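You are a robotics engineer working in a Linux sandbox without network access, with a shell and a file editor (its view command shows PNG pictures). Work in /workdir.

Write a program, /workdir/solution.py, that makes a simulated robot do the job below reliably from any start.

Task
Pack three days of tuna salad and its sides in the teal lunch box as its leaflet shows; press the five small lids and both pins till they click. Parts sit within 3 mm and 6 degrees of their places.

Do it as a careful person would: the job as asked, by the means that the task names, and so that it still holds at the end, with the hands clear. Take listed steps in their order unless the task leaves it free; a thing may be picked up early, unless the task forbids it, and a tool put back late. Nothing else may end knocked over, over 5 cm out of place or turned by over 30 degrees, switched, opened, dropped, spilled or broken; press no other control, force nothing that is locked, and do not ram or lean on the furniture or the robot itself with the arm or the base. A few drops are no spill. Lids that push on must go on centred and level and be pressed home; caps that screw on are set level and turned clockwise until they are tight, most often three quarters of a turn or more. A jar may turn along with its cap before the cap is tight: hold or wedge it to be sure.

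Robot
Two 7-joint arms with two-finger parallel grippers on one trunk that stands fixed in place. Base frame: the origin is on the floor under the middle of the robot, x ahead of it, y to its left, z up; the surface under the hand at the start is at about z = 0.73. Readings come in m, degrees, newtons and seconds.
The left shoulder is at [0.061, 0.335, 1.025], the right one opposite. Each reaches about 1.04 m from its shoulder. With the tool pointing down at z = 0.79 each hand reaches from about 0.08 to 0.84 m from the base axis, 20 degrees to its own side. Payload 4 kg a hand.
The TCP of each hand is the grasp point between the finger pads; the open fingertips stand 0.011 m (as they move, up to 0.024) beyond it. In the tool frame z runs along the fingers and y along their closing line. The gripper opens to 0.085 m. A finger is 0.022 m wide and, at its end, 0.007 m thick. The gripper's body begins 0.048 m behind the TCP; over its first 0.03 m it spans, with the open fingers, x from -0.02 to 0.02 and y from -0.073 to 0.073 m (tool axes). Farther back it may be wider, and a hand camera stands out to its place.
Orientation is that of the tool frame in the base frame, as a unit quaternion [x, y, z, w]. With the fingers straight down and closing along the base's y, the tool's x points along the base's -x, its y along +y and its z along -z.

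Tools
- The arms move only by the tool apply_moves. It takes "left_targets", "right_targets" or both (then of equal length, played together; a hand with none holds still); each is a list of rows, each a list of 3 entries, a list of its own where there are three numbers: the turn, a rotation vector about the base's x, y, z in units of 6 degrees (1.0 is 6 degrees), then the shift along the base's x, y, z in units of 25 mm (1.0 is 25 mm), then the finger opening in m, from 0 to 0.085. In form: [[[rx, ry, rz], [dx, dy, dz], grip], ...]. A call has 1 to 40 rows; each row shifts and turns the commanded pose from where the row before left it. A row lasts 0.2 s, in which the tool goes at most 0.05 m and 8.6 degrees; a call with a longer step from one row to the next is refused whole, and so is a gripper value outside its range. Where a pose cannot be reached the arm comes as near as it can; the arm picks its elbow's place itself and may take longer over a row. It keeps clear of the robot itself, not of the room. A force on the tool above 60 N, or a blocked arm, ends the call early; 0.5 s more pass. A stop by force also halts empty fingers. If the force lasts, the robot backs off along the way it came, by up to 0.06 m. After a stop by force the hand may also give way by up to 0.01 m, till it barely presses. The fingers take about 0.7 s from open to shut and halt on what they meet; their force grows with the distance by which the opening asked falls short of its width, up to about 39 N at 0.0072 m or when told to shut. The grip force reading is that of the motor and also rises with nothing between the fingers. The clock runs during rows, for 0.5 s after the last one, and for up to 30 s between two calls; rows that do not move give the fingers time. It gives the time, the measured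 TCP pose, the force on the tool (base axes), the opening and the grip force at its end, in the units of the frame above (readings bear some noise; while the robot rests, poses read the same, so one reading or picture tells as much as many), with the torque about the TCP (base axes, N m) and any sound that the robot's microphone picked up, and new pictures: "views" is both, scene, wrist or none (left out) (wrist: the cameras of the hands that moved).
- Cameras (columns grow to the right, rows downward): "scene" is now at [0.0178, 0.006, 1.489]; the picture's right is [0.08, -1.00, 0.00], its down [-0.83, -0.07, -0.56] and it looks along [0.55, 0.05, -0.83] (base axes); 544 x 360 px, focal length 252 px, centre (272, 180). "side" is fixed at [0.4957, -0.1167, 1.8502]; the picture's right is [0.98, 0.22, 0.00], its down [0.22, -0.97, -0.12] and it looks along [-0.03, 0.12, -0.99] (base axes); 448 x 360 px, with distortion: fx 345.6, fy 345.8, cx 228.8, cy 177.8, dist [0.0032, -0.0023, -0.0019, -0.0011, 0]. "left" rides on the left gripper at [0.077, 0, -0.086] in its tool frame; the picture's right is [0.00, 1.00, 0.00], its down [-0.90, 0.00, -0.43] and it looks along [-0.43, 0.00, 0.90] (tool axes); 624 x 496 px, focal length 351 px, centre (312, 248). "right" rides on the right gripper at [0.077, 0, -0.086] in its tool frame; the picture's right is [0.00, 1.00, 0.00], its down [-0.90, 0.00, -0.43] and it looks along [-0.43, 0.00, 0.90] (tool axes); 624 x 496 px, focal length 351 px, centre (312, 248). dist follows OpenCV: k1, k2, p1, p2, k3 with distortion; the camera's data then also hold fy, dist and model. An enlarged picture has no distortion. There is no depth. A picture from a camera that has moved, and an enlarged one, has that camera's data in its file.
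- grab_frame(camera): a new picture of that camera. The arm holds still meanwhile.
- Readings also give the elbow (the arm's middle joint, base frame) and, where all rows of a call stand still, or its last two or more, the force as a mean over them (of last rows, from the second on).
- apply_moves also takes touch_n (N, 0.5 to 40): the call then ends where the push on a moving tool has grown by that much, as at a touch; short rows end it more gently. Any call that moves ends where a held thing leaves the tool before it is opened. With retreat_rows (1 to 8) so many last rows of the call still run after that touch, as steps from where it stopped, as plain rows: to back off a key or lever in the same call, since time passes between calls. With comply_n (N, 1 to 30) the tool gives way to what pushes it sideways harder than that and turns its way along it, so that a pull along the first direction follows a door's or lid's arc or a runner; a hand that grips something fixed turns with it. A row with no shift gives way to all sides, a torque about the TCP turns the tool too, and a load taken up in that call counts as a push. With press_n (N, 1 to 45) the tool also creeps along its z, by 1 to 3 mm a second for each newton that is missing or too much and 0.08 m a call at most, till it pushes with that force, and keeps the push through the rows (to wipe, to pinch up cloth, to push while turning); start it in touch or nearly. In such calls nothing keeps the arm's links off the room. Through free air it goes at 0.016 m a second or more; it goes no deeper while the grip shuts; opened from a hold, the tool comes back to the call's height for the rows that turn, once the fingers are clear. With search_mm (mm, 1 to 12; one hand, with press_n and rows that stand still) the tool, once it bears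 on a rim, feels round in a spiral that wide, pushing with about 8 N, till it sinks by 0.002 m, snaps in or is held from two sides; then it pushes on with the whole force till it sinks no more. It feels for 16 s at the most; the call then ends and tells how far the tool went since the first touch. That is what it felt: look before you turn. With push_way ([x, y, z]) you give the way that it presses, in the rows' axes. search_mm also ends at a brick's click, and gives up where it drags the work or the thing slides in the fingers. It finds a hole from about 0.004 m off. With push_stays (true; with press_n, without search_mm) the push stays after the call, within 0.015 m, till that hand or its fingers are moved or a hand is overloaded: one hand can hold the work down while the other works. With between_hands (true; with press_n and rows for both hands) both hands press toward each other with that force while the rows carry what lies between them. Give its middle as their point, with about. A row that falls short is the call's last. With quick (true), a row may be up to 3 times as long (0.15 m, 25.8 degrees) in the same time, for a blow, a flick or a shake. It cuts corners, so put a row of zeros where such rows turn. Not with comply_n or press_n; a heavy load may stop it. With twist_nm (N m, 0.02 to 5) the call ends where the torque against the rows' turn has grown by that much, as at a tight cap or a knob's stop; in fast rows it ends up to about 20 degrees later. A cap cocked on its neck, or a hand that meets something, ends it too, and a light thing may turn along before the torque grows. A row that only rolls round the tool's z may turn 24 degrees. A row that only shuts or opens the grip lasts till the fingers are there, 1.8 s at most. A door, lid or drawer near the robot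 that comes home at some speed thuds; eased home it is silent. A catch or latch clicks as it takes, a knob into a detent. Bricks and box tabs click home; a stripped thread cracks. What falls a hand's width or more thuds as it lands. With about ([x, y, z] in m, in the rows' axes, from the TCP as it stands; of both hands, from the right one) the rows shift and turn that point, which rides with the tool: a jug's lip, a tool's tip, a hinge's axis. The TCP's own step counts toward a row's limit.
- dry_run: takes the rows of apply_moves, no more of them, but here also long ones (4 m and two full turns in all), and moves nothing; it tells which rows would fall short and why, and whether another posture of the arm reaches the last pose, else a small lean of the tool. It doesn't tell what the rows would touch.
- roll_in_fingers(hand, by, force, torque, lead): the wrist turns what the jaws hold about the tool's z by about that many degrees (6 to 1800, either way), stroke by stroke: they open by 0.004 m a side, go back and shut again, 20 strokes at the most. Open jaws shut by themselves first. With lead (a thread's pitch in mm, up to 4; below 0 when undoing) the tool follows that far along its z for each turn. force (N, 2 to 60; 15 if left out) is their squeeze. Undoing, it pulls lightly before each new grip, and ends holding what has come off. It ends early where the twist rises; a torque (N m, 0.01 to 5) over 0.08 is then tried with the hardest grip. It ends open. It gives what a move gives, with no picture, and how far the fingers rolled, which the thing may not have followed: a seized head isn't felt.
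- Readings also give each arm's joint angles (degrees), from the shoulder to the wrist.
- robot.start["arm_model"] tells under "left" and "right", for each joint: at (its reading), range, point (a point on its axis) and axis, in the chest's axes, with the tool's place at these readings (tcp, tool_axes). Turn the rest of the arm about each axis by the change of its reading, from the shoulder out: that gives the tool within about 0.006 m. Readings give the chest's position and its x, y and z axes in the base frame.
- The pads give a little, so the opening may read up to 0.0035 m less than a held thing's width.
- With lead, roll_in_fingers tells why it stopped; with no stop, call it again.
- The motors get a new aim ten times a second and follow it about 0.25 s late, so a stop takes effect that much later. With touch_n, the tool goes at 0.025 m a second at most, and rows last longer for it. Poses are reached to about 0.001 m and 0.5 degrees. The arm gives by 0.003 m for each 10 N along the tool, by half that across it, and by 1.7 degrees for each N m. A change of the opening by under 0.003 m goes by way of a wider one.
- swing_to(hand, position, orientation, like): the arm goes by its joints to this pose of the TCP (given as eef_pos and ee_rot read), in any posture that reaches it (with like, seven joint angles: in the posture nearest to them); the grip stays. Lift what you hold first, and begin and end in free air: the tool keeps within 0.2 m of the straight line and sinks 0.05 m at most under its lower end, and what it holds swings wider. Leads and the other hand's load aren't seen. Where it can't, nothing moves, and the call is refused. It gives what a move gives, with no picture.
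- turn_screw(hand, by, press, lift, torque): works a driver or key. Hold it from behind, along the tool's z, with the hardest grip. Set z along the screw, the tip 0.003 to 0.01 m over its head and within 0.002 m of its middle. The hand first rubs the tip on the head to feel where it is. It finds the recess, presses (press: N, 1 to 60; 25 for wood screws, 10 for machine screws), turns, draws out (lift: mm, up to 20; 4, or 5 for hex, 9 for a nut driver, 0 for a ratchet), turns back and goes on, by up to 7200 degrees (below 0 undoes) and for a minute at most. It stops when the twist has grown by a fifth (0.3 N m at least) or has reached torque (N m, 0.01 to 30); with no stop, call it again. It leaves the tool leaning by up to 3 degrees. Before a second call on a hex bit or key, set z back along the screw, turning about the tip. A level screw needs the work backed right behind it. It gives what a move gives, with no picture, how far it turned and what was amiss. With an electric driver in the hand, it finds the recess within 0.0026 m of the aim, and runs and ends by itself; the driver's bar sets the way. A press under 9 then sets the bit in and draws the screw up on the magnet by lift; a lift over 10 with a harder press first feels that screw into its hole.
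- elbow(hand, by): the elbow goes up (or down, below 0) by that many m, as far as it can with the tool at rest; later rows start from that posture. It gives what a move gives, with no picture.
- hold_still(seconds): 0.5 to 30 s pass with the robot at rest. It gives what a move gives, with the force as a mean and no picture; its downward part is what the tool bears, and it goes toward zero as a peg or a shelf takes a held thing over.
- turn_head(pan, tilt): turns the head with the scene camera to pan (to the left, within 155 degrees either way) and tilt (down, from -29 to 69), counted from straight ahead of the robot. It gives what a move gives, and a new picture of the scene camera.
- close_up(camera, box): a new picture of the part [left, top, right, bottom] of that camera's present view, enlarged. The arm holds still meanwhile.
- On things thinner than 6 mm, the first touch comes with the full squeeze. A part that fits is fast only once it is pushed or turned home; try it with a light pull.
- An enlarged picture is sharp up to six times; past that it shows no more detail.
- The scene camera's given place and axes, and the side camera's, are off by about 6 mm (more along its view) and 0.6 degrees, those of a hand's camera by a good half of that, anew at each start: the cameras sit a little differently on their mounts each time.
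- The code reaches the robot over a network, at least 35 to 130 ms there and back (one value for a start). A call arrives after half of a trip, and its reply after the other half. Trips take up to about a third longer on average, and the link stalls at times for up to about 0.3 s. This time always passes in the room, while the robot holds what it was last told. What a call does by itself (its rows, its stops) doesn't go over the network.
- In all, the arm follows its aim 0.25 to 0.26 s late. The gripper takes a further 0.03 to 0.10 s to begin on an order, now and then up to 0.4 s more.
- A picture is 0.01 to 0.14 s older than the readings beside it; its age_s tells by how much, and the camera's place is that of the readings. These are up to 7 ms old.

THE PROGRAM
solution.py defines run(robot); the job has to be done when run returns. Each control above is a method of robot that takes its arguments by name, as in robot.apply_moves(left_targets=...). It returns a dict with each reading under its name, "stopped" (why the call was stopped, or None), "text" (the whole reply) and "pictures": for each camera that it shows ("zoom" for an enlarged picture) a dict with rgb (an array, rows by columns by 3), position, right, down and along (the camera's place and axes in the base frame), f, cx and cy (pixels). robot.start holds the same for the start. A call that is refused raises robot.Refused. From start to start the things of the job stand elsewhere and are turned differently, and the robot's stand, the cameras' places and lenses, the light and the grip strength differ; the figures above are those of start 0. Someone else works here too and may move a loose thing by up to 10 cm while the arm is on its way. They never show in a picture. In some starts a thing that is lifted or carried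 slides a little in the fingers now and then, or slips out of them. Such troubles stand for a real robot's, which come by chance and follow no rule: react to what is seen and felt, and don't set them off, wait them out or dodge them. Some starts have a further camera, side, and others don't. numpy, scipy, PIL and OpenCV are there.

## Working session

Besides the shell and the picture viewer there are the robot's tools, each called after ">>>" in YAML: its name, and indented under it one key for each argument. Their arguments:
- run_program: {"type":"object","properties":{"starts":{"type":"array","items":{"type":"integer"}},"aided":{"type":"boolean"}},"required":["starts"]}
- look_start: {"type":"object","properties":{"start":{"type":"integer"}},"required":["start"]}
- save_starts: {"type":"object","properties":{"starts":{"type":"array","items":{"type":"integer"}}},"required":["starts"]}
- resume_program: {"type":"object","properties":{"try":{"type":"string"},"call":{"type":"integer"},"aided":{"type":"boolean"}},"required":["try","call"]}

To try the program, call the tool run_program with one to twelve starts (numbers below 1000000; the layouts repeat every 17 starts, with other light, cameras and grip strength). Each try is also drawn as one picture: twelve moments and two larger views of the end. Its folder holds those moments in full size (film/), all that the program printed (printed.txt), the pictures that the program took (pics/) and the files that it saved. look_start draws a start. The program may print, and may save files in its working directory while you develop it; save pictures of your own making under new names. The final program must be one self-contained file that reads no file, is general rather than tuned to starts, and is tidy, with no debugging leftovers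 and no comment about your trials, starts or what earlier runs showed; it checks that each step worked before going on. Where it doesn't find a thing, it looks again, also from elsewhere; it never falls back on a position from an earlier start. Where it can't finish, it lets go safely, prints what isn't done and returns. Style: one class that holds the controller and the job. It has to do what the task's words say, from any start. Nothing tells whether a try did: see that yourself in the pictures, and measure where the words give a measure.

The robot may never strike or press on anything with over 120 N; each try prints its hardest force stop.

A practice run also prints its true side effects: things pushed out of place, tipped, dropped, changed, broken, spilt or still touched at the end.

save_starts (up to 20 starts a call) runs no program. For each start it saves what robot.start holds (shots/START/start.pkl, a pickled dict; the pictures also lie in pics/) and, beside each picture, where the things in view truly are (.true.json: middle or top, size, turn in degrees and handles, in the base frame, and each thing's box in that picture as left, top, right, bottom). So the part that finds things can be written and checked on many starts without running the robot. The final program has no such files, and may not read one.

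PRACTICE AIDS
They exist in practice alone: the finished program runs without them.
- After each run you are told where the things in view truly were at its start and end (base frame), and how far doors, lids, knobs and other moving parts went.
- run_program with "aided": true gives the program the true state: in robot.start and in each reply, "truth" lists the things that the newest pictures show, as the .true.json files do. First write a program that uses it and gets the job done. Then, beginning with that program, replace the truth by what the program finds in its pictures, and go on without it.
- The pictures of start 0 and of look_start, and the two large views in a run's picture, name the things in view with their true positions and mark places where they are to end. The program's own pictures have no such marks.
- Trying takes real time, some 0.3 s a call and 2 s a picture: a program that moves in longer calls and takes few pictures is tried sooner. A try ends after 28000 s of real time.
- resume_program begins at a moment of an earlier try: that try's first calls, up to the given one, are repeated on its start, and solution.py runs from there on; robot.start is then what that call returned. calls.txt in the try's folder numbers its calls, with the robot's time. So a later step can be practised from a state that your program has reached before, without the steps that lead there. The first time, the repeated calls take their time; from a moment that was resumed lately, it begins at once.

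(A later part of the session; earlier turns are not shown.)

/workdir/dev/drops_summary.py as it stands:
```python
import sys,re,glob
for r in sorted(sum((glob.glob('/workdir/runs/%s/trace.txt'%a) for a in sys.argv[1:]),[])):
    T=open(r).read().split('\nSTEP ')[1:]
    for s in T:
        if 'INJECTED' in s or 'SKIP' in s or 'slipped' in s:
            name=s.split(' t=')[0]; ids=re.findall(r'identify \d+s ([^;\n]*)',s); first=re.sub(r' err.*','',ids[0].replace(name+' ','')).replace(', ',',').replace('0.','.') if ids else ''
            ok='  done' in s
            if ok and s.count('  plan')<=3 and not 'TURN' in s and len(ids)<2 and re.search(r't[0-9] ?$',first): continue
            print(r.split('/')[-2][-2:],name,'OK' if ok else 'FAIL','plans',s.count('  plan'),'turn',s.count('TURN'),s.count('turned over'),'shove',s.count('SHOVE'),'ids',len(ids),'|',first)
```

>>> run_program:
  starts: [35,36,37,38,40,41,44,45,47,49]

```text
start 35: the program ran to its end; ended at 1498 s after 653 calls; force stops 0; side effects: lunch divider0 on the floor; picture: runs/026_start35/film.png
truly, at the start (base frame, m): teal lunch box middle [0.552, 0.195, 0.771], turned -90.0 degrees; ice pack middle [0.438, 0.22, 0.764], turned -90.0 degrees; tuna salad tub middle [0.536, -0.271, 0.75], turned 12.0 degrees; tuna salad tub middle [0.686, -0.066, 0.756], turned 2.0 degrees; tuna salad tub middle [0.507, -0.158, 0.762], turned -83.0 degrees; green upper tier middle [0.574, 0.47, 0.765], turned -90.0 degrees; tier divider middle [0.34, 0.225, 0.765], turned 0.0 degrees; tier divider middle [0.38, 0.225, 0.765], turned 0.0 degrees; mayonnaise pot middle [0.431, -0.133, 0.759], turned 138.0 degrees; mustard pot middle [0.317, -0.231, 0.747], turned -8.0 degrees; diced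 celery pot middle [0.682, -0.155, 0.747], turned -60.0 degrees; diced onion pot middle [0.42, -0.049, 0.759], turned 140.0 degrees; cracker stack middle [0.382, 0.095, 0.761], turned -90.0 degrees; lunch box lid middle [0.402, 0.47, 0.758], turned -90.0 degrees; salad tub lid middle [0.419, -0.292, 0.735], turned 90.0 degrees; salad tub lid middle [0.573, 0.002, 0.747], turned 102.0 degrees
truly, at the end (base frame, m): teal lunch box middle [0.589, 0.168, 0.771], turned -77.0 degrees; ice pack middle [0.626, 0.178, 0.769], turned 103.0 degrees; tuna salad tub middle [0.536, -0.271, 0.75], turned 12.0 degrees; tuna salad tub middle [0.686, -0.066, 0.756], turned 2.0 degrees; tuna salad tub middle [0.507, -0.158, 0.762], turned -83.0 degrees; green upper tier middle [0.589, 0.169, 0.817], turned -77.0 degrees; tier divider middle [0.21, 0.305, 0.001], turned 1.0 degrees; tier divider middle [0.597, 0.137, 0.819], turned -77.0 degrees; mayonnaise pot middle [0.431, -0.133, 0.759], turned 138.0 degrees; mustard pot middle [0.317, -0.231, 0.747], turned -8.0 degrees; diced celery pot middle [0.682, -0.155, 0.747], turned -60.0 degrees; diced onion pot middle [0.42, -0.049, 0.759], turned 140.0 degrees; cracker stack middle [0.586, 0.186, 0.819], turned -77.0 degrees; lunch box lid middle [0.589, 0.169, 0.851], turned -77.0 degrees; salad tub lid middle [0.419, -0.292, 0.735], turned 90.0 degrees; salad tub lid middle [0.573, 0.002, 0.747], turned 103.0 degrees
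SKIPPED divider the divider couldn't be put in its place
The lunch box is packed and pinned shut.

start 36: the program ran to its end; ended at 1539 s after 706 calls; force stops 0; side effects: none; picture: runs/026_start36/film.png
truly, at the start (base frame, m): teal lunch box middle [0.602, 0.095, 0.771], turned -90.0 degrees; ice pack middle [0.488, 0.12, 0.764], turned -90.0 degrees; tuna salad tub middle [0.628, -0.087, 0.762], turned -102.0 degrees; tuna salad tub middle [0.652, -0.178, 0.762], turned -90.0 degrees; tuna salad tub middle [0.652, -0.266, 0.762], turned -90.0 degrees; green upper tier middle [0.633, 0.434, 0.765], turned 91.0 degrees; tier divider middle [0.39, 0.125, 0.765], turned 0.0 degrees; tier divider middle [0.43, 0.125, 0.765], turned 0.0 degrees; mayonnaise pot middle [0.593, -0.378, 0.747], turned 56.0 degrees; mustard pot middle [0.473, -0.094, 0.759], turned -116.0 degrees; diced celery pot middle [0.491, -0.364, 0.747], turned 172.0 degrees; diced onion pot middle [0.729, -0.324, 0.747], turned 87.0 degrees; cracker stack middle [0.461, 0.24, 0.761], turned -70.0 degrees; lunch box lid middle [0.454, 0.428, 0.758], turned -96.0 degrees; salad tub lid middle [0.732, -0.241, 0.742], turned -111.0 degrees; salad tub lid middle [0.56, -0.178, 0.747], turned -90.0 degrees
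truly, at the end (base frame, m): teal lunch box middle [0.619, 0.286, 0.771], turned -88.0 degrees; ice pack middle [0.51, 0.254, 0.754], turned -92.0 degrees; tuna salad tub middle [0.628, -0.087, 0.762], turned -102.0 degrees; tuna salad tub middle [0.652, -0.178, 0.762], turned -90.0 degrees; tuna salad tub middle [0.652, -0.266, 0.762], turned -90.0 degrees; green upper tier middle [0.619, 0.286, 0.817], turned 92.0 degrees; tier divider middle [0.62, 0.253, 0.819], turned 92.0 degrees; tier divider middle [0.618, 0.319, 0.819], turned 92.0 degrees; mayonnaise pot middle [0.593, -0.378, 0.747], turned 56.0 degrees; mustard pot middle [0.473, -0.094, 0.759], turned -116.0 degrees; diced celery pot middle [0.491, -0.364, 0.747], turned 172.0 degrees; diced onion pot middle [0.729, -0.324, 0.747], turned 87.0 degrees; cracker stack middle [0.62, 0.302, 0.819], turned -88.0 degrees; lunch box lid middle [0.619, 0.286, 0.851], turned -88.0 degrees; salad tub lid middle [0.732, -0.241, 0.742], turned -111.0 degrees; salad tub lid middle [0.56, -0.178, 0.747], turned -90.0 degrees
SKIPPED ice pack can't find the ice pack
SKIPPED pin can't find the pin
The lunch box is packed and pinned shut.

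start 37: the program ran to its end; ended at 916 s after 405 calls; force stops 0; side effects: none; picture: runs/026_start37/film.png
truly, at the start (base frame, m): teal lunch box middle [0.598, 0.209, 0.771], turned -90.0 degrees; ice pack middle [0.484, 0.234, 0.764], turned -90.0 degrees; tuna salad tub middle [0.648, 0.024, 0.762], turned -90.0 degrees; tuna salad tub middle [0.648, -0.064, 0.762], turned -90.0 degrees; tuna salad tub middle [0.749, -0.157, 0.75], turned 167.0 degrees; green upper tier middle [0.619, 0.484, 0.765], turned -90.0 degrees; tier divider middle [0.386, 0.238, 0.765], turned 0.0 degrees; tier divider middle [0.426, 0.238, 0.765], turned 0.0 degrees; mayonnaise pot middle [0.468, -0.183, 0.759], turned 14.0 degrees; mustard pot middle [0.578, -0.059, 0.759], turned 58.0 degrees; diced celery pot middle [0.67, -0.147, 0.759], turned 170.0 degrees; diced onion pot middle [0.407, -0.251, 0.747], turned -126.0 degrees; cracker stack middle [0.428, 0.109, 0.761], turned -90.0 degrees; lunch box lid middle [0.447, 0.483, 0.758], turned -90.0 degrees; salad tub lid middle [0.556, 0.024, 0.747], turned -90.0 degrees; salad tub lid middle [0.493, -0.297, 0.735], turned -18.0 degrees
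truly, at the end (base frame, m): teal lunch box middle [0.599, 0.209, 0.771], turned -90.0 degrees; ice pack middle [0.636, 0.208, 0.769], turned -90.0 degrees; tuna salad tub middle [0.648, 0.024, 0.762], turned -90.0 degrees; tuna salad tub middle [0.648, -0.064, 0.762], turned -90.0 degrees; tuna salad tub middle [0.749, -0.157, 0.75], turned 167.0 degrees; green upper tier middle [0.599, 0.209, 0.817], turned -90.0 degrees; tier divider middle [0.599, 0.176, 0.819], turned -90.0 degrees; tier divider middle [0.598, 0.242, 0.819], turned 90.0 degrees; mayonnaise pot middle [0.468, -0.183, 0.759], turned 14.0 degrees; mustard pot middle [0.578, -0.059, 0.759], turned 58.0 degrees; diced celery pot middle [0.67, -0.147, 0.759], turned 170.0 degrees; diced onion pot middle [0.407, -0.251, 0.747], turned -126.0 degrees; cracker stack middle [0.599, 0.209, 0.819], turned -90.0 degrees; lunch box lid middle [0.599, 0.209, 0.851], turned -90.0 degrees; salad tub lid middle [0.556, 0.024, 0.747], turned -90.0 degrees; salad tub lid middle [0.493, -0.297, 0.735], turned -18.0 degrees
The lunch box is packed and pinned shut.

start 38: the program ran to its end; ended at 1063 s after 476 calls; force stops 0; side effects: none; picture: runs/026_start38/film.png
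truly, at the start (base frame, m): teal lunch box middle [0.652, 0.095, 0.771], turned -90.0 degrees; ice pack middle [0.538, 0.12, 0.764], turned -90.0 degrees; tuna salad tub middle [0.792, -0.233, 0.75], turned -109.0 degrees; tuna salad tub middle [0.699, -0.148, 0.762], turned 31.0 degrees; tuna salad tub middle [0.592, -0.379, 0.75], turned 117.0 degrees; green upper tier middle [0.669, 0.459, 0.765], turned 92.0 degrees; tier divider middle [0.44, 0.125, 0.765], turned 0.0 degrees; tier divider middle [0.48, 0.125, 0.765], turned 0.0 degrees; mayonnaise pot middle [0.675, -0.077, 0.759], turned -78.0 degrees; mustard pot middle [0.748, -0.359, 0.747], turned -6.0 degrees; diced celery pot middle [0.467, -0.334, 0.747], turned 148.0 degrees; diced onion pot middle [0.68, -0.251, 0.759], turned -27.0 degrees; cracker stack middle [0.482, -0.005, 0.761], turned -90.0 degrees; lunch box lid middle [0.48, 0.415, 0.758], turned -78.0 degrees; salad tub lid middle [0.581, -0.084, 0.747], turned -29.0 degrees; salad tub lid middle [0.61, -0.178, 0.747], turned -90.0 degrees
truly, at the end (base frame, m): teal lunch box middle [0.675, 0.096, 0.771], turned -90.0 degrees; ice pack middle [0.713, 0.094, 0.769], turned 89.0 degrees; tuna salad tub middle [0.792, -0.233, 0.75], turned -109.0 degrees; tuna salad tub middle [0.699, -0.148, 0.762], turned 31.0 degrees; tuna salad tub middle [0.592, -0.379, 0.75], turned 117.0 degrees; green upper tier middle [0.675, 0.096, 0.817], turned 90.0 degrees; tier divider middle [0.675, 0.063, 0.819], turned 90.0 degrees; tier divider middle [0.675, 0.128, 0.819], turned 90.0 degrees; mayonnaise pot middle [0.675, -0.077, 0.759], turned -78.0 degrees; mustard pot middle [0.748, -0.359, 0.747], turned -6.0 degrees; diced celery pot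 middle [0.467, -0.334, 0.747], turned 148.0 degrees; diced onion pot middle [0.68, -0.251, 0.759], turned -27.0 degrees; cracker stack middle [0.676, 0.095, 0.819], turned -90.0 degrees; lunch box lid middle [0.676, 0.096, 0.851], turned -90.0 degrees; salad tub lid middle [0.581, -0.084, 0.747], turned -29.0 degrees; salad tub lid middle [0.61, -0.178, 0.747], turned -90.0 degrees
SKIPPED pin can't find the pin
The lunch box is packed and pinned shut.

start 40: the program ran to its end; ended at 1406 s after 612 calls; force stops 0; side effects: lunch divider0 on the floor; picture: runs/026_start40/film.png
truly, at the start (base frame, m): teal lunch box middle [0.594, 0.161, 0.771], turned -89.0 degrees; ice pack middle [0.479, 0.183, 0.764], turned -89.0 degrees; tuna salad tub middle [0.648, -0.022, 0.762], turned -89.0 degrees; tuna salad tub middle [0.745, -0.117, 0.75], turned 24.0 degrees; tuna salad tub middle [0.595, -0.229, 0.762], turned -39.0 degrees; green upper tier middle [0.632, 0.509, 0.765], turned 175.0 degrees; tier divider middle [0.381, 0.186, 0.765], turned 1.0 degrees; tier divider middle [0.421, 0.187, 0.765], turned 1.0 degrees; mayonnaise pot middle [0.454, -0.061, 0.759], turned -39.0 degrees; mustard pot middle [0.681, -0.29, 0.747], turned -10.0 degrees; diced celery pot middle [0.495, -0.292, 0.747], turned -163.0 degrees; diced onion pot middle [0.657, -0.097, 0.759], turned -135.0 degrees; cracker stack middle [0.454, 0.07, 0.761], turned 99.0 degrees; lunch box lid middle [0.396, 0.501, 0.757], turned 94.0 degrees; salad tub lid middle [0.556, -0.025, 0.747], turned -89.0 degrees; salad tub lid middle [0.559, -0.113, 0.747], turned -89.0 degrees
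truly, at the end (base frame, m): teal lunch box middle [0.588, 0.167, 0.771], turned -90.0 degrees; ice pack middle [0.537, 0.189, 0.774], turned -90.0 degrees; tuna salad tub middle [0.648, -0.022, 0.762], turned -89.0 degrees; tuna salad tub middle [0.745, -0.117, 0.75], turned 24.0 degrees; tuna salad tub middle [0.595, -0.229, 0.762], turned -39.0 degrees; green upper tier middle [0.589, 0.167, 0.819], turned 90.0 degrees; mayonnaise pot middle [0.454, -0.062, 0.759], turned -39.0 degrees; mustard pot middle [0.681, -0.29, 0.747], turned -10.0 degrees; diced celery pot middle [0.495, -0.292, 0.747], turned -163.0 degrees; diced onion pot middle [0.657, -0.097, 0.759], turned -135.0 degrees; cracker stack middle [0.587, 0.166, 0.82], turned 90.0 degrees; lunch box lid middle [0.589, 0.167, 0.853], turned 90.0 degrees; salad tub lid middle [0.556, -0.025, 0.747], turned -89.0 degrees; salad tub lid middle [0.559, -0.113, 0.747], turned -89.0 degrees; salad tub lid middle [0.368, -0.269, 0.741], turned 77.0 degrees; sauce pot lid middle [0.366, -0.139, 0.746], turned -67.0 degrees
SKIPPED ice pack the ice pack couldn't be put in its place
SKIPPED divider can't find the divider
SKIPPED pin can't find the pin
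The lunch box is packed and pinned shut.

start 41: the program ran to its end; ended at 1241 s after 576 calls; force stops 0; side effects: none; picture: runs/026_start41/film.png
truly, at the start (base frame, m): teal lunch box middle [0.6, 0.196, 0.771], turned -90.0 degrees; ice pack middle [0.486, 0.221, 0.764], turned -90.0 degrees; tuna salad tub middle [0.636, -0.052, 0.762], turned -19.0 degrees; tuna salad tub middle [0.733, -0.101, 0.75], turned 173.0 degrees; tuna salad tub middle [0.736, -0.18, 0.75], turned -110.0 degrees; green upper tier middle [0.622, 0.471, 0.765], turned -90.0 degrees; tier divider middle [0.388, 0.226, 0.765], turned 0.0 degrees; tier divider middle [0.428, 0.226, 0.765], turned 0.0 degrees; mayonnaise pot middle [0.443, -0.092, 0.759], turned 148.0 degrees; mustard pot middle [0.537, -0.175, 0.759], turned 91.0 degrees; diced celery pot middle [0.362, -0.232, 0.747], turned -114.0 degrees; diced onion pot middle [0.582, -0.261, 0.747], turned 5.0 degrees; cracker stack middle [0.43, 0.096, 0.761], turned -90.0 degrees; lunch box lid middle [0.42, 0.552, 0.757], turned -83.0 degrees; salad tub lid middle [0.515, -0.007, 0.747], turned 137.0 degrees; salad tub lid middle [0.372, -0.085, 0.747], turned -6.0 degrees
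truly, at the end (base frame, m): teal lunch box middle [0.614, 0.195, 0.771], turned -90.0 degrees; ice pack middle [0.652, 0.196, 0.769], turned 90.0 degrees; tuna salad tub middle [0.636, -0.052, 0.762], turned -19.0 degrees; tuna salad tub middle [0.733, -0.101, 0.75], turned 173.0 degrees; tuna salad tub middle [0.736, -0.18, 0.75], turned -110.0 degrees; green upper tier middle [0.614, 0.195, 0.817], turned -90.0 degrees; tier divider middle [0.614, 0.228, 0.819], turned 90.0 degrees; tier divider middle [0.614, 0.162, 0.819], turned 90.0 degrees; mayonnaise pot middle [0.443, -0.092, 0.759], turned 148.0 degrees; mustard pot middle [0.537, -0.175, 0.759], turned 91.0 degrees; diced celery pot middle [0.362, -0.232, 0.747], turned -114.0 degrees; diced onion pot middle [0.582, -0.261, 0.747], turned 5.0 degrees; cracker stack middle [0.615, 0.194, 0.819], turned -90.0 degrees; lunch box lid middle [0.614, 0.195, 0.851], turned -90.0 degrees; salad tub lid middle [0.515, -0.007, 0.747], turned 137.0 degrees; salad tub lid middle [0.372, -0.085, 0.747], turned -6.0 degrees
SKIPPED pin TIME
The lunch box is packed and pinned shut.

start 44: the program ran to its end; ended at 1153 s after 473 calls; force stops 0; side effects: none; picture: runs/026_start44/film.png
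truly, at the start (base frame, m): teal lunch box middle [0.502, 0.245, 0.771], turned -90.0 degrees; ice pack middle [0.388, 0.27, 0.764], turned -90.0 degrees; tuna salad tub middle [0.638, -0.021, 0.756], turned -160.0 degrees; tuna salad tub middle [0.54, 0.068, 0.762], turned -2.0 degrees; tuna salad tub middle [0.471, -0.021, 0.762], turned -35.0 degrees; green upper tier middle [0.524, 0.52, 0.765], turned -90.0 degrees; tier divider middle [0.29, 0.275, 0.765], turned 0.0 degrees; tier divider middle [0.33, 0.275, 0.765], turned 0.0 degrees; mayonnaise pot middle [0.366, 0.078, 0.759], turned -122.0 degrees; mustard pot middle [0.375, -0.063, 0.759], turned 144.0 degrees; diced celery pot middle [0.33, -0.204, 0.747], turned 131.0 degrees; diced onion pot middle [0.399, -0.209, 0.747], turned -11.0 degrees; cracker stack middle [0.332, 0.145, 0.761], turned -90.0 degrees; lunch box lid middle [0.352, 0.52, 0.758], turned -90.0 degrees; salad tub lid middle [0.46, 0.06, 0.747], turned -90.0 degrees; salad tub lid middle [0.758, -0.069, 0.735], turned 3.0 degrees
truly, at the end (base frame, m): teal lunch box middle [0.524, 0.245, 0.771], turned -94.0 degrees; ice pack middle [0.562, 0.241, 0.769], turned -94.0 degrees; tuna salad tub middle [0.638, -0.021, 0.756], turned -160.0 degrees; tuna salad tub middle [0.54, 0.068, 0.762], turned -2.0 degrees; tuna salad tub middle [0.471, -0.021, 0.762], turned -35.0 degrees; green upper tier middle [0.524, 0.244, 0.817], turned -94.0 degrees; tier divider middle [0.278, 0.277, 0.765], turned -4.0 degrees; tier divider middle [0.367, 0.232, 0.761], turned 180.0 degrees; mayonnaise pot middle [0.366, 0.078, 0.759], turned -122.0 degrees; mustard pot middle [0.375, -0.063, 0.759], turned 144.0 degrees; diced celery pot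 middle [0.33, -0.204, 0.747], turned 131.0 degrees; diced onion pot middle [0.399, -0.209, 0.747], turned -11.0 degrees; cracker stack middle [0.332, 0.145, 0.761], turned -90.0 degrees; lunch box lid middle [0.352, 0.52, 0.758], turned -90.0 degrees; salad tub lid middle [0.46, 0.06, 0.747], turned -90.0 degrees; salad tub lid middle [0.758, -0.069, 0.735], turned 3.0 degrees
SKIPPED divider TIME
SKIPPED divider can't find the tier
Stopped: can't find the tier. Not done: divider, crackers, box lid, pin, pin.

start 45: the program ran to its end; ended at 877 s after 413 calls; force stops 0; side effects: lunch pin1 on the floor; picture: runs/026_start45/film.png
truly, at the start (base frame, m): teal lunch box middle [0.602, 0.245, 0.771], turned -90.0 degrees; ice pack middle [0.488, 0.27, 0.764], turned -90.0 degrees; tuna salad tub middle [0.745, -0.147, 0.75], turned -175.0 degrees; tuna salad tub middle [0.652, -0.028, 0.762], turned -90.0 degrees; tuna salad tub middle [0.652, -0.116, 0.762], turned -90.0 degrees; green upper tier middle [0.624, 0.52, 0.765], turned -90.0 degrees; tier divider middle [0.39, 0.275, 0.765], turned 0.0 degrees; tier divider middle [0.43, 0.275, 0.765], turned 0.0 degrees; mayonnaise pot middle [0.612, 0.072, 0.759], turned 30.0 degrees; mustard pot middle [0.373, -0.192, 0.747], turned 13.0 degrees; diced celery pot middle [0.618, -0.188, 0.747], turned 86.0 degrees; diced onion pot middle [0.529, -0.19, 0.747], turned 21.0 degrees; cracker stack middle [0.432, 0.145, 0.761], turned -90.0 degrees; lunch box lid middle [0.452, 0.52, 0.758], turned -90.0 degrees; salad tub lid middle [0.455, -0.123, 0.747], turned 16.0 degrees; salad tub lid middle [0.56, -0.028, 0.747], turned -90.0 degrees
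truly, at the end (base frame, m): teal lunch box middle [0.611, 0.244, 0.771], turned -91.0 degrees; ice pack middle [0.649, 0.243, 0.769], turned 88.0 degrees; tuna salad tub middle [0.745, -0.147, 0.75], turned -175.0 degrees; tuna salad tub middle [0.652, -0.028, 0.762], turned -90.0 degrees; tuna salad tub middle [0.652, -0.116, 0.762], turned -90.0 degrees; green upper tier middle [0.611, 0.243, 0.817], turned -92.0 degrees; tier divider middle [0.611, 0.276, 0.819], turned 88.0 degrees; tier divider middle [0.611, 0.211, 0.819], turned -92.0 degrees; mayonnaise pot middle [0.612, 0.072, 0.759], turned 30.0 degrees; mustard pot middle [0.373, -0.192, 0.747], turned 13.0 degrees; diced celery pot middle [0.618, -0.188, 0.747], turned 86.0 degrees; diced onion pot middle [0.529, -0.19, 0.747], turned 21.0 degrees; cracker stack middle [0.611, 0.243, 0.819], turned -92.0 degrees; lunch box lid middle [0.612, 0.243, 0.851], turned -92.0 degrees; salad tub lid middle [0.455, -0.123, 0.747], turned 16.0 degrees; salad tub lid middle [0.56, -0.028, 0.747], turned -90.0 degrees
SKIPPED pin the pin couldn't be put in its place
The lunch box is packed and pinned shut.

start 47: the program ran to its end; ended at 927 s after 417 calls; force stops 0; side effects: none; picture: runs/026_start47/film.png
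truly, at the start (base frame, m): teal lunch box middle [0.551, 0.294, 0.771], turned -90.0 degrees; ice pack middle [0.437, 0.318, 0.764], turned -90.0 degrees; tuna salad tub middle [0.69, 0.008, 0.75], turned -2.0 degrees; tuna salad tub middle [0.566, 0.041, 0.762], turned 111.0 degrees; tuna salad tub middle [0.689, -0.067, 0.75], turned 7.0 degrees; green upper tier middle [0.571, 0.569, 0.765], turned -90.0 degrees; tier divider middle [0.339, 0.323, 0.765], turned 0.0 degrees; tier divider middle [0.379, 0.323, 0.765], turned 0.0 degrees; mayonnaise pot middle [0.486, 0.096, 0.759], turned 75.0 degrees; mustard pot middle [0.425, 0.089, 0.759], turned -64.0 degrees; diced celery pot middle [0.583, -0.096, 0.759], turned 44.0 degrees; diced onion pot middle [0.387, -0.164, 0.747], turned -156.0 degrees; cracker stack middle [0.382, 0.193, 0.761], turned -90.0 degrees; lunch box lid middle [0.376, 0.575, 0.758], turned -83.0 degrees; salad tub lid middle [0.428, -0.019, 0.747], turned 1.0 degrees; salad tub lid middle [0.316, -0.087, 0.745], turned -79.0 degrees
truly, at the end (base frame, m): teal lunch box middle [0.565, 0.236, 0.771], turned -89.0 degrees; ice pack middle [0.602, 0.237, 0.769], turned -89.0 degrees; tuna salad tub middle [0.69, 0.008, 0.75], turned -2.0 degrees; tuna salad tub middle [0.566, 0.041, 0.762], turned 111.0 degrees; tuna salad tub middle [0.689, -0.067, 0.75], turned 7.0 degrees; green upper tier middle [0.565, 0.236, 0.817], turned -89.0 degrees; tier divider middle [0.565, 0.203, 0.819], turned -89.0 degrees; tier divider middle [0.564, 0.269, 0.819], turned -89.0 degrees; mayonnaise pot middle [0.486, 0.096, 0.759], turned 75.0 degrees; mustard pot middle [0.425, 0.089, 0.759], turned -64.0 degrees; diced celery pot middle [0.583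, -0.096, 0.759], turned 44.0 degrees; diced onion pot middle [0.387, -0.164, 0.747], turned -156.0 degrees; cracker stack middle [0.564, 0.236, 0.819], turned -89.0 degrees; lunch box lid middle [0.565, 0.236, 0.851], turned -89.0 degrees; salad tub lid middle [0.428, -0.019, 0.747], turned 1.0 degrees; salad tub lid middle [0.316, -0.087, 0.745], turned -79.0 degrees
SKIPPED pin can't find the pin
The lunch box is packed and pinned shut.

start 49: the program ran to its end; ended at 1495 s after 600 calls; force stops 0; side effects: none; picture: runs/026_start49/film.png
truly, at the start (base frame, m): teal lunch box middle [0.604, 0.137, 0.771], turned -90.0 degrees; ice pack middle [0.49, 0.163, 0.764], turned -90.0 degrees; tuna salad tub middle [0.479, -0.079, 0.762], turned -175.0 degrees; tuna salad tub middle [0.742, -0.137, 0.75], turned 77.0 degrees; tuna salad tub middle [0.58, -0.165, 0.762], turned 120.0 degrees; green upper tier middle [0.627, 0.412, 0.765], turned -90.0 degrees; tier divider middle [0.392, 0.168, 0.765], turned 0.0 degrees; tier divider middle [0.432, 0.168, 0.765], turned 0.0 degrees; mayonnaise pot middle [0.67, -0.12, 0.759], turned 114.0 degrees; mustard pot middle [0.751, -0.208, 0.747], turned 101.0 degrees; diced celery pot middle [0.496, -0.198, 0.759], turned 104.0 degrees; diced onion pot middle [0.584, -0.294, 0.747], turned 138.0 degrees; cracker stack middle [0.434, 0.038, 0.761], turned -90.0 degrees; lunch box lid middle [0.455, 0.413, 0.758], turned -90.0 degrees; salad tub lid middle [0.569, -0.05, 0.747], turned -152.0 degrees; salad tub lid middle [0.397, -0.151, 0.747], turned 81.0 degrees
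truly, at the end (base frame, m): teal lunch box middle [0.62, 0.109, 0.771], turned -92.0 degrees; ice pack middle [0.658, 0.109, 0.769], turned -92.0 degrees; tuna salad tub middle [0.479, -0.079, 0.762], turned -175.0 degrees; tuna salad tub middle [0.742, -0.137, 0.75], turned 77.0 degrees; tuna salad tub middle [0.58, -0.165, 0.762], turned 120.0 degrees; green upper tier middle [0.62, 0.11, 0.817], turned -92.0 degrees; tier divider middle [0.342, 0.182, 0.731], turned 0.0 degrees; tier divider middle [0.62, 0.143, 0.819], turned -92.0 degrees; mayonnaise pot middle [0.67, -0.12, 0.759], turned 114.0 degrees; mustard pot middle [0.751, -0.208, 0.747], turned 101.0 degrees; diced celery pot middle [0.496, -0.198, 0.759], turned 104.0 degrees; diced onion pot middle [0.584, -0.294, 0.747], turned 138.0 degrees; cracker stack middle [0.621, 0.125, 0.819], turned -92.0 degrees; lunch box lid middle [0.62, 0.11, 0.851], turned -92.0 degrees; salad tub lid middle [0.569, -0.05, 0.747], turned -152.0 degrees; salad tub lid middle [0.397, -0.151, 0.747], turned 81.0 degrees
SKIPPED divider the divider couldn't be put in its place
SKIPPED pin the pin couldn't be put in its place
SKIPPED pin the pin couldn't be put in its place
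The lunch box is packed and pinned shut.
```

```bash
cd /workdir; grep -h "^END" runs/026_*/trace.txt; python3 dev/drops_summary.py '026_*' | cut -c1-200
```

```text
END t=1498 pictures 209 cpu 493 MB 311
END t=1539 pictures 271 cpu 465 MB 375
END t=916 pictures 131 cpu 302 MB 287
END t=1063 pictures 155 cpu 306 MB 326
END t=1406 pictures 231 cpu 548 MB 338
END t=1241 pictures 208 cpu 386 MB 325
END t=1153 pictures 175 cpu 639 MB 343
END t=876 pictures 138 cpu 254 MB 321
END t=927 pictures 157 cpu 270 MB 321
END t=1496 pictures 185 cpu 478 MB 295
35 ice pack OK plans 9 turn 2 1 shove 2 ids 5 | FALLEN [.467,.221,.759] t49 
35 divider FAIL plans 12 turn 0 0 shove 0 ids 2 | [.379,.244,.784] t28 
35 divider OK plans 3 turn 1 1 shove 0 ids 1 | FALLEN [.346,.224,.756] t0 
35 pin OK plans 2 turn 0 0 shove 0 ids 2 | MISSING
35 pin OK plans 8 turn 0 0 shove 0 ids 4 | [.352,-.024,.766] t83 
36 ice pack FAIL plans 4 turn 0 0 shove 2 ids 5 | [.495,.122,.75] t38 
36 crackers OK plans 3 turn 0 0 shove 0 ids 2 | [.445,.269,.742] t0 
36 pin OK plans 7 turn 0 0 shove 0 ids 3 | [.58,.19,.844] t84 
36 pin FAIL plans 6 turn 0 0 shove 0 ids 7 | [.453,.073,.741] t82 
37 ice pack OK plans 5 turn 1 1 shove 2 ids 4 | [.492,.235,.75] t36 
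37 divider OK plans 3 turn 1 1 shove 0 ids 2 | FALLEN [.469,.273,.742] t0 
38 ice pack OK plans 7 turn 1 1 shove 1 ids 4 | [.542,.12,.752] t49 
38 divider OK plans 3 turn 1 1 shove 0 ids 1 | FALLEN [.467,.128,.757] t0 
38 pin FAIL plans 5 turn 0 0 shove 1 ids 4 | [.555,-.047,.742] t83 
40 ice pack FAIL plans 12 turn 0 0 shove 3 ids 4 | [.55,.169,.753] t0 
40 divider FAIL plans 1 turn 0 0 shove 0 ids 3 | MISSING
40 pin OK plans 2 turn 0 0 shove 0 ids 2 | MISSING
40 pin FAIL plans 4 turn 0 0 shove 1 ids 6 | MISSING
41 ice pack OK plans 5 turn 1 1 shove 0 ids 2 | FALLEN [.457,.223,.751] t22 
41 divider OK plans 3 turn 1 1 shove 0 ids 1 | FALLEN [.477,.23,.743] t0 
41 pin FAIL plans 9 turn 0 0 shove 2 ids 6 | MISSING
41 pin OK plans 3 turn 0 0 shove 0 ids 3 | MISSING
44 ice pack OK plans 5 turn 0 0 shove 1 ids 2 | [.4,.269,.747] t29 
44 divider FAIL plans 3 turn 0 0 shove 0 ids 6 | FALLEN [.354,.276,.751] t28 
44 divider FAIL plans 9 turn 2 1 shove 2 ids 6 | FALLEN [.36,.292,.75] t22 
45 ice pack OK plans 4 turn 1 1 shove 0 ids 1 | FALLEN [.456,.272,.752] t25 
45 divider OK plans 4 turn 1 1 shove 0 ids 1 | FALLEN [.404,.278,.756] t0 
45 pin FAIL plans 3 turn 0 0 shove 0 ids 4 | MISSING
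47 ice pack OK plans 5 turn 1 1 shove 0 ids 2 | FALLEN [.413,.315,.75] t18 
47 pin FAIL plans 2 turn 0 0 shove 0 ids 6 | MISSING
49 ice pack OK plans 7 turn 1 1 shove 0 ids 2 | FALLEN [.51,.161,.742] t0 
49 divider FAIL plans 12 turn 0 0 shove 3 ids 2 | FALLEN [.338,.152,.73] t0 
49 pin FAIL plans 12 turn 0 0 shove 0 ids 2 | [.387,-.027,.74] t80 
49 pin FAIL plans 11 turn 0 0 shove 0 ids 3 | [.402,-.058,.781] t107 
```

```bash
cd /workdir; ls; ls dev; ls runs | tail -30; wc -l dev/p*.py; cat dev/mk.sh
```

```text
bak
dev
pics
runs
shots
solution.py
start0
an
base.py
build_views.py
cache.py
cal.pkl
cal.py
cal2.pkl
collect.py
data.py
debug.py
drops.py
drops_summary.py
e1.py
fit.py
focus.py
lg
mk.sh
mont.py
motion.py
p1_shapes.py
p2_vision.py
p3_job.py
s_tmp.py
show.py
st
sub.py
t1.py
t10.py
t11.py
t12.py
t13.py
t14.py
t15.py
t16.py
t17.py
t18.py
t19.py
t2.py
t20.py
t21.py
t22.py
t23.py
t24.py
t25.py
t26.py
t27.py
t28.py
t29.py
t3.py
t30.py
t31.py
t32.py
t33.py
t34.py
t35.py
t4.py
t5.py
t6.py
t7.py
t8.py
t9.py
tt.py
vis.py
x_flip.py
x_servo.py
023_start45
023_start46
023_start47
023_start48
023_start49
023_start50
023_start51
024_start0
025_start52
025_start53
025_start54
025_start55
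025_start56
025_start57
025_start58
025_start59
025_start60
025_start61
025_start62
025_start63
026_start35
026_start36
026_start37
026_start38
026_start40
026_start41
026_start44
026_start45
026_start47
026_start49
  451 dev/p1_shapes.py
  316 dev/p2_vision.py
  667 dev/p3_job.py
 1434 total
#!/bin/bash
# mk.sh [debug files...]  -> /workdir/solution.py
cd /workdir/dev; cat p1_shapes.py p2_vision.py p3_job.py "$@" > ../solution.py; python3 -m pyflakes ../solution.py 2>/dev/null; python3 -c "import ast;ast.parse(open('/workdir/solution.py').read())"
```

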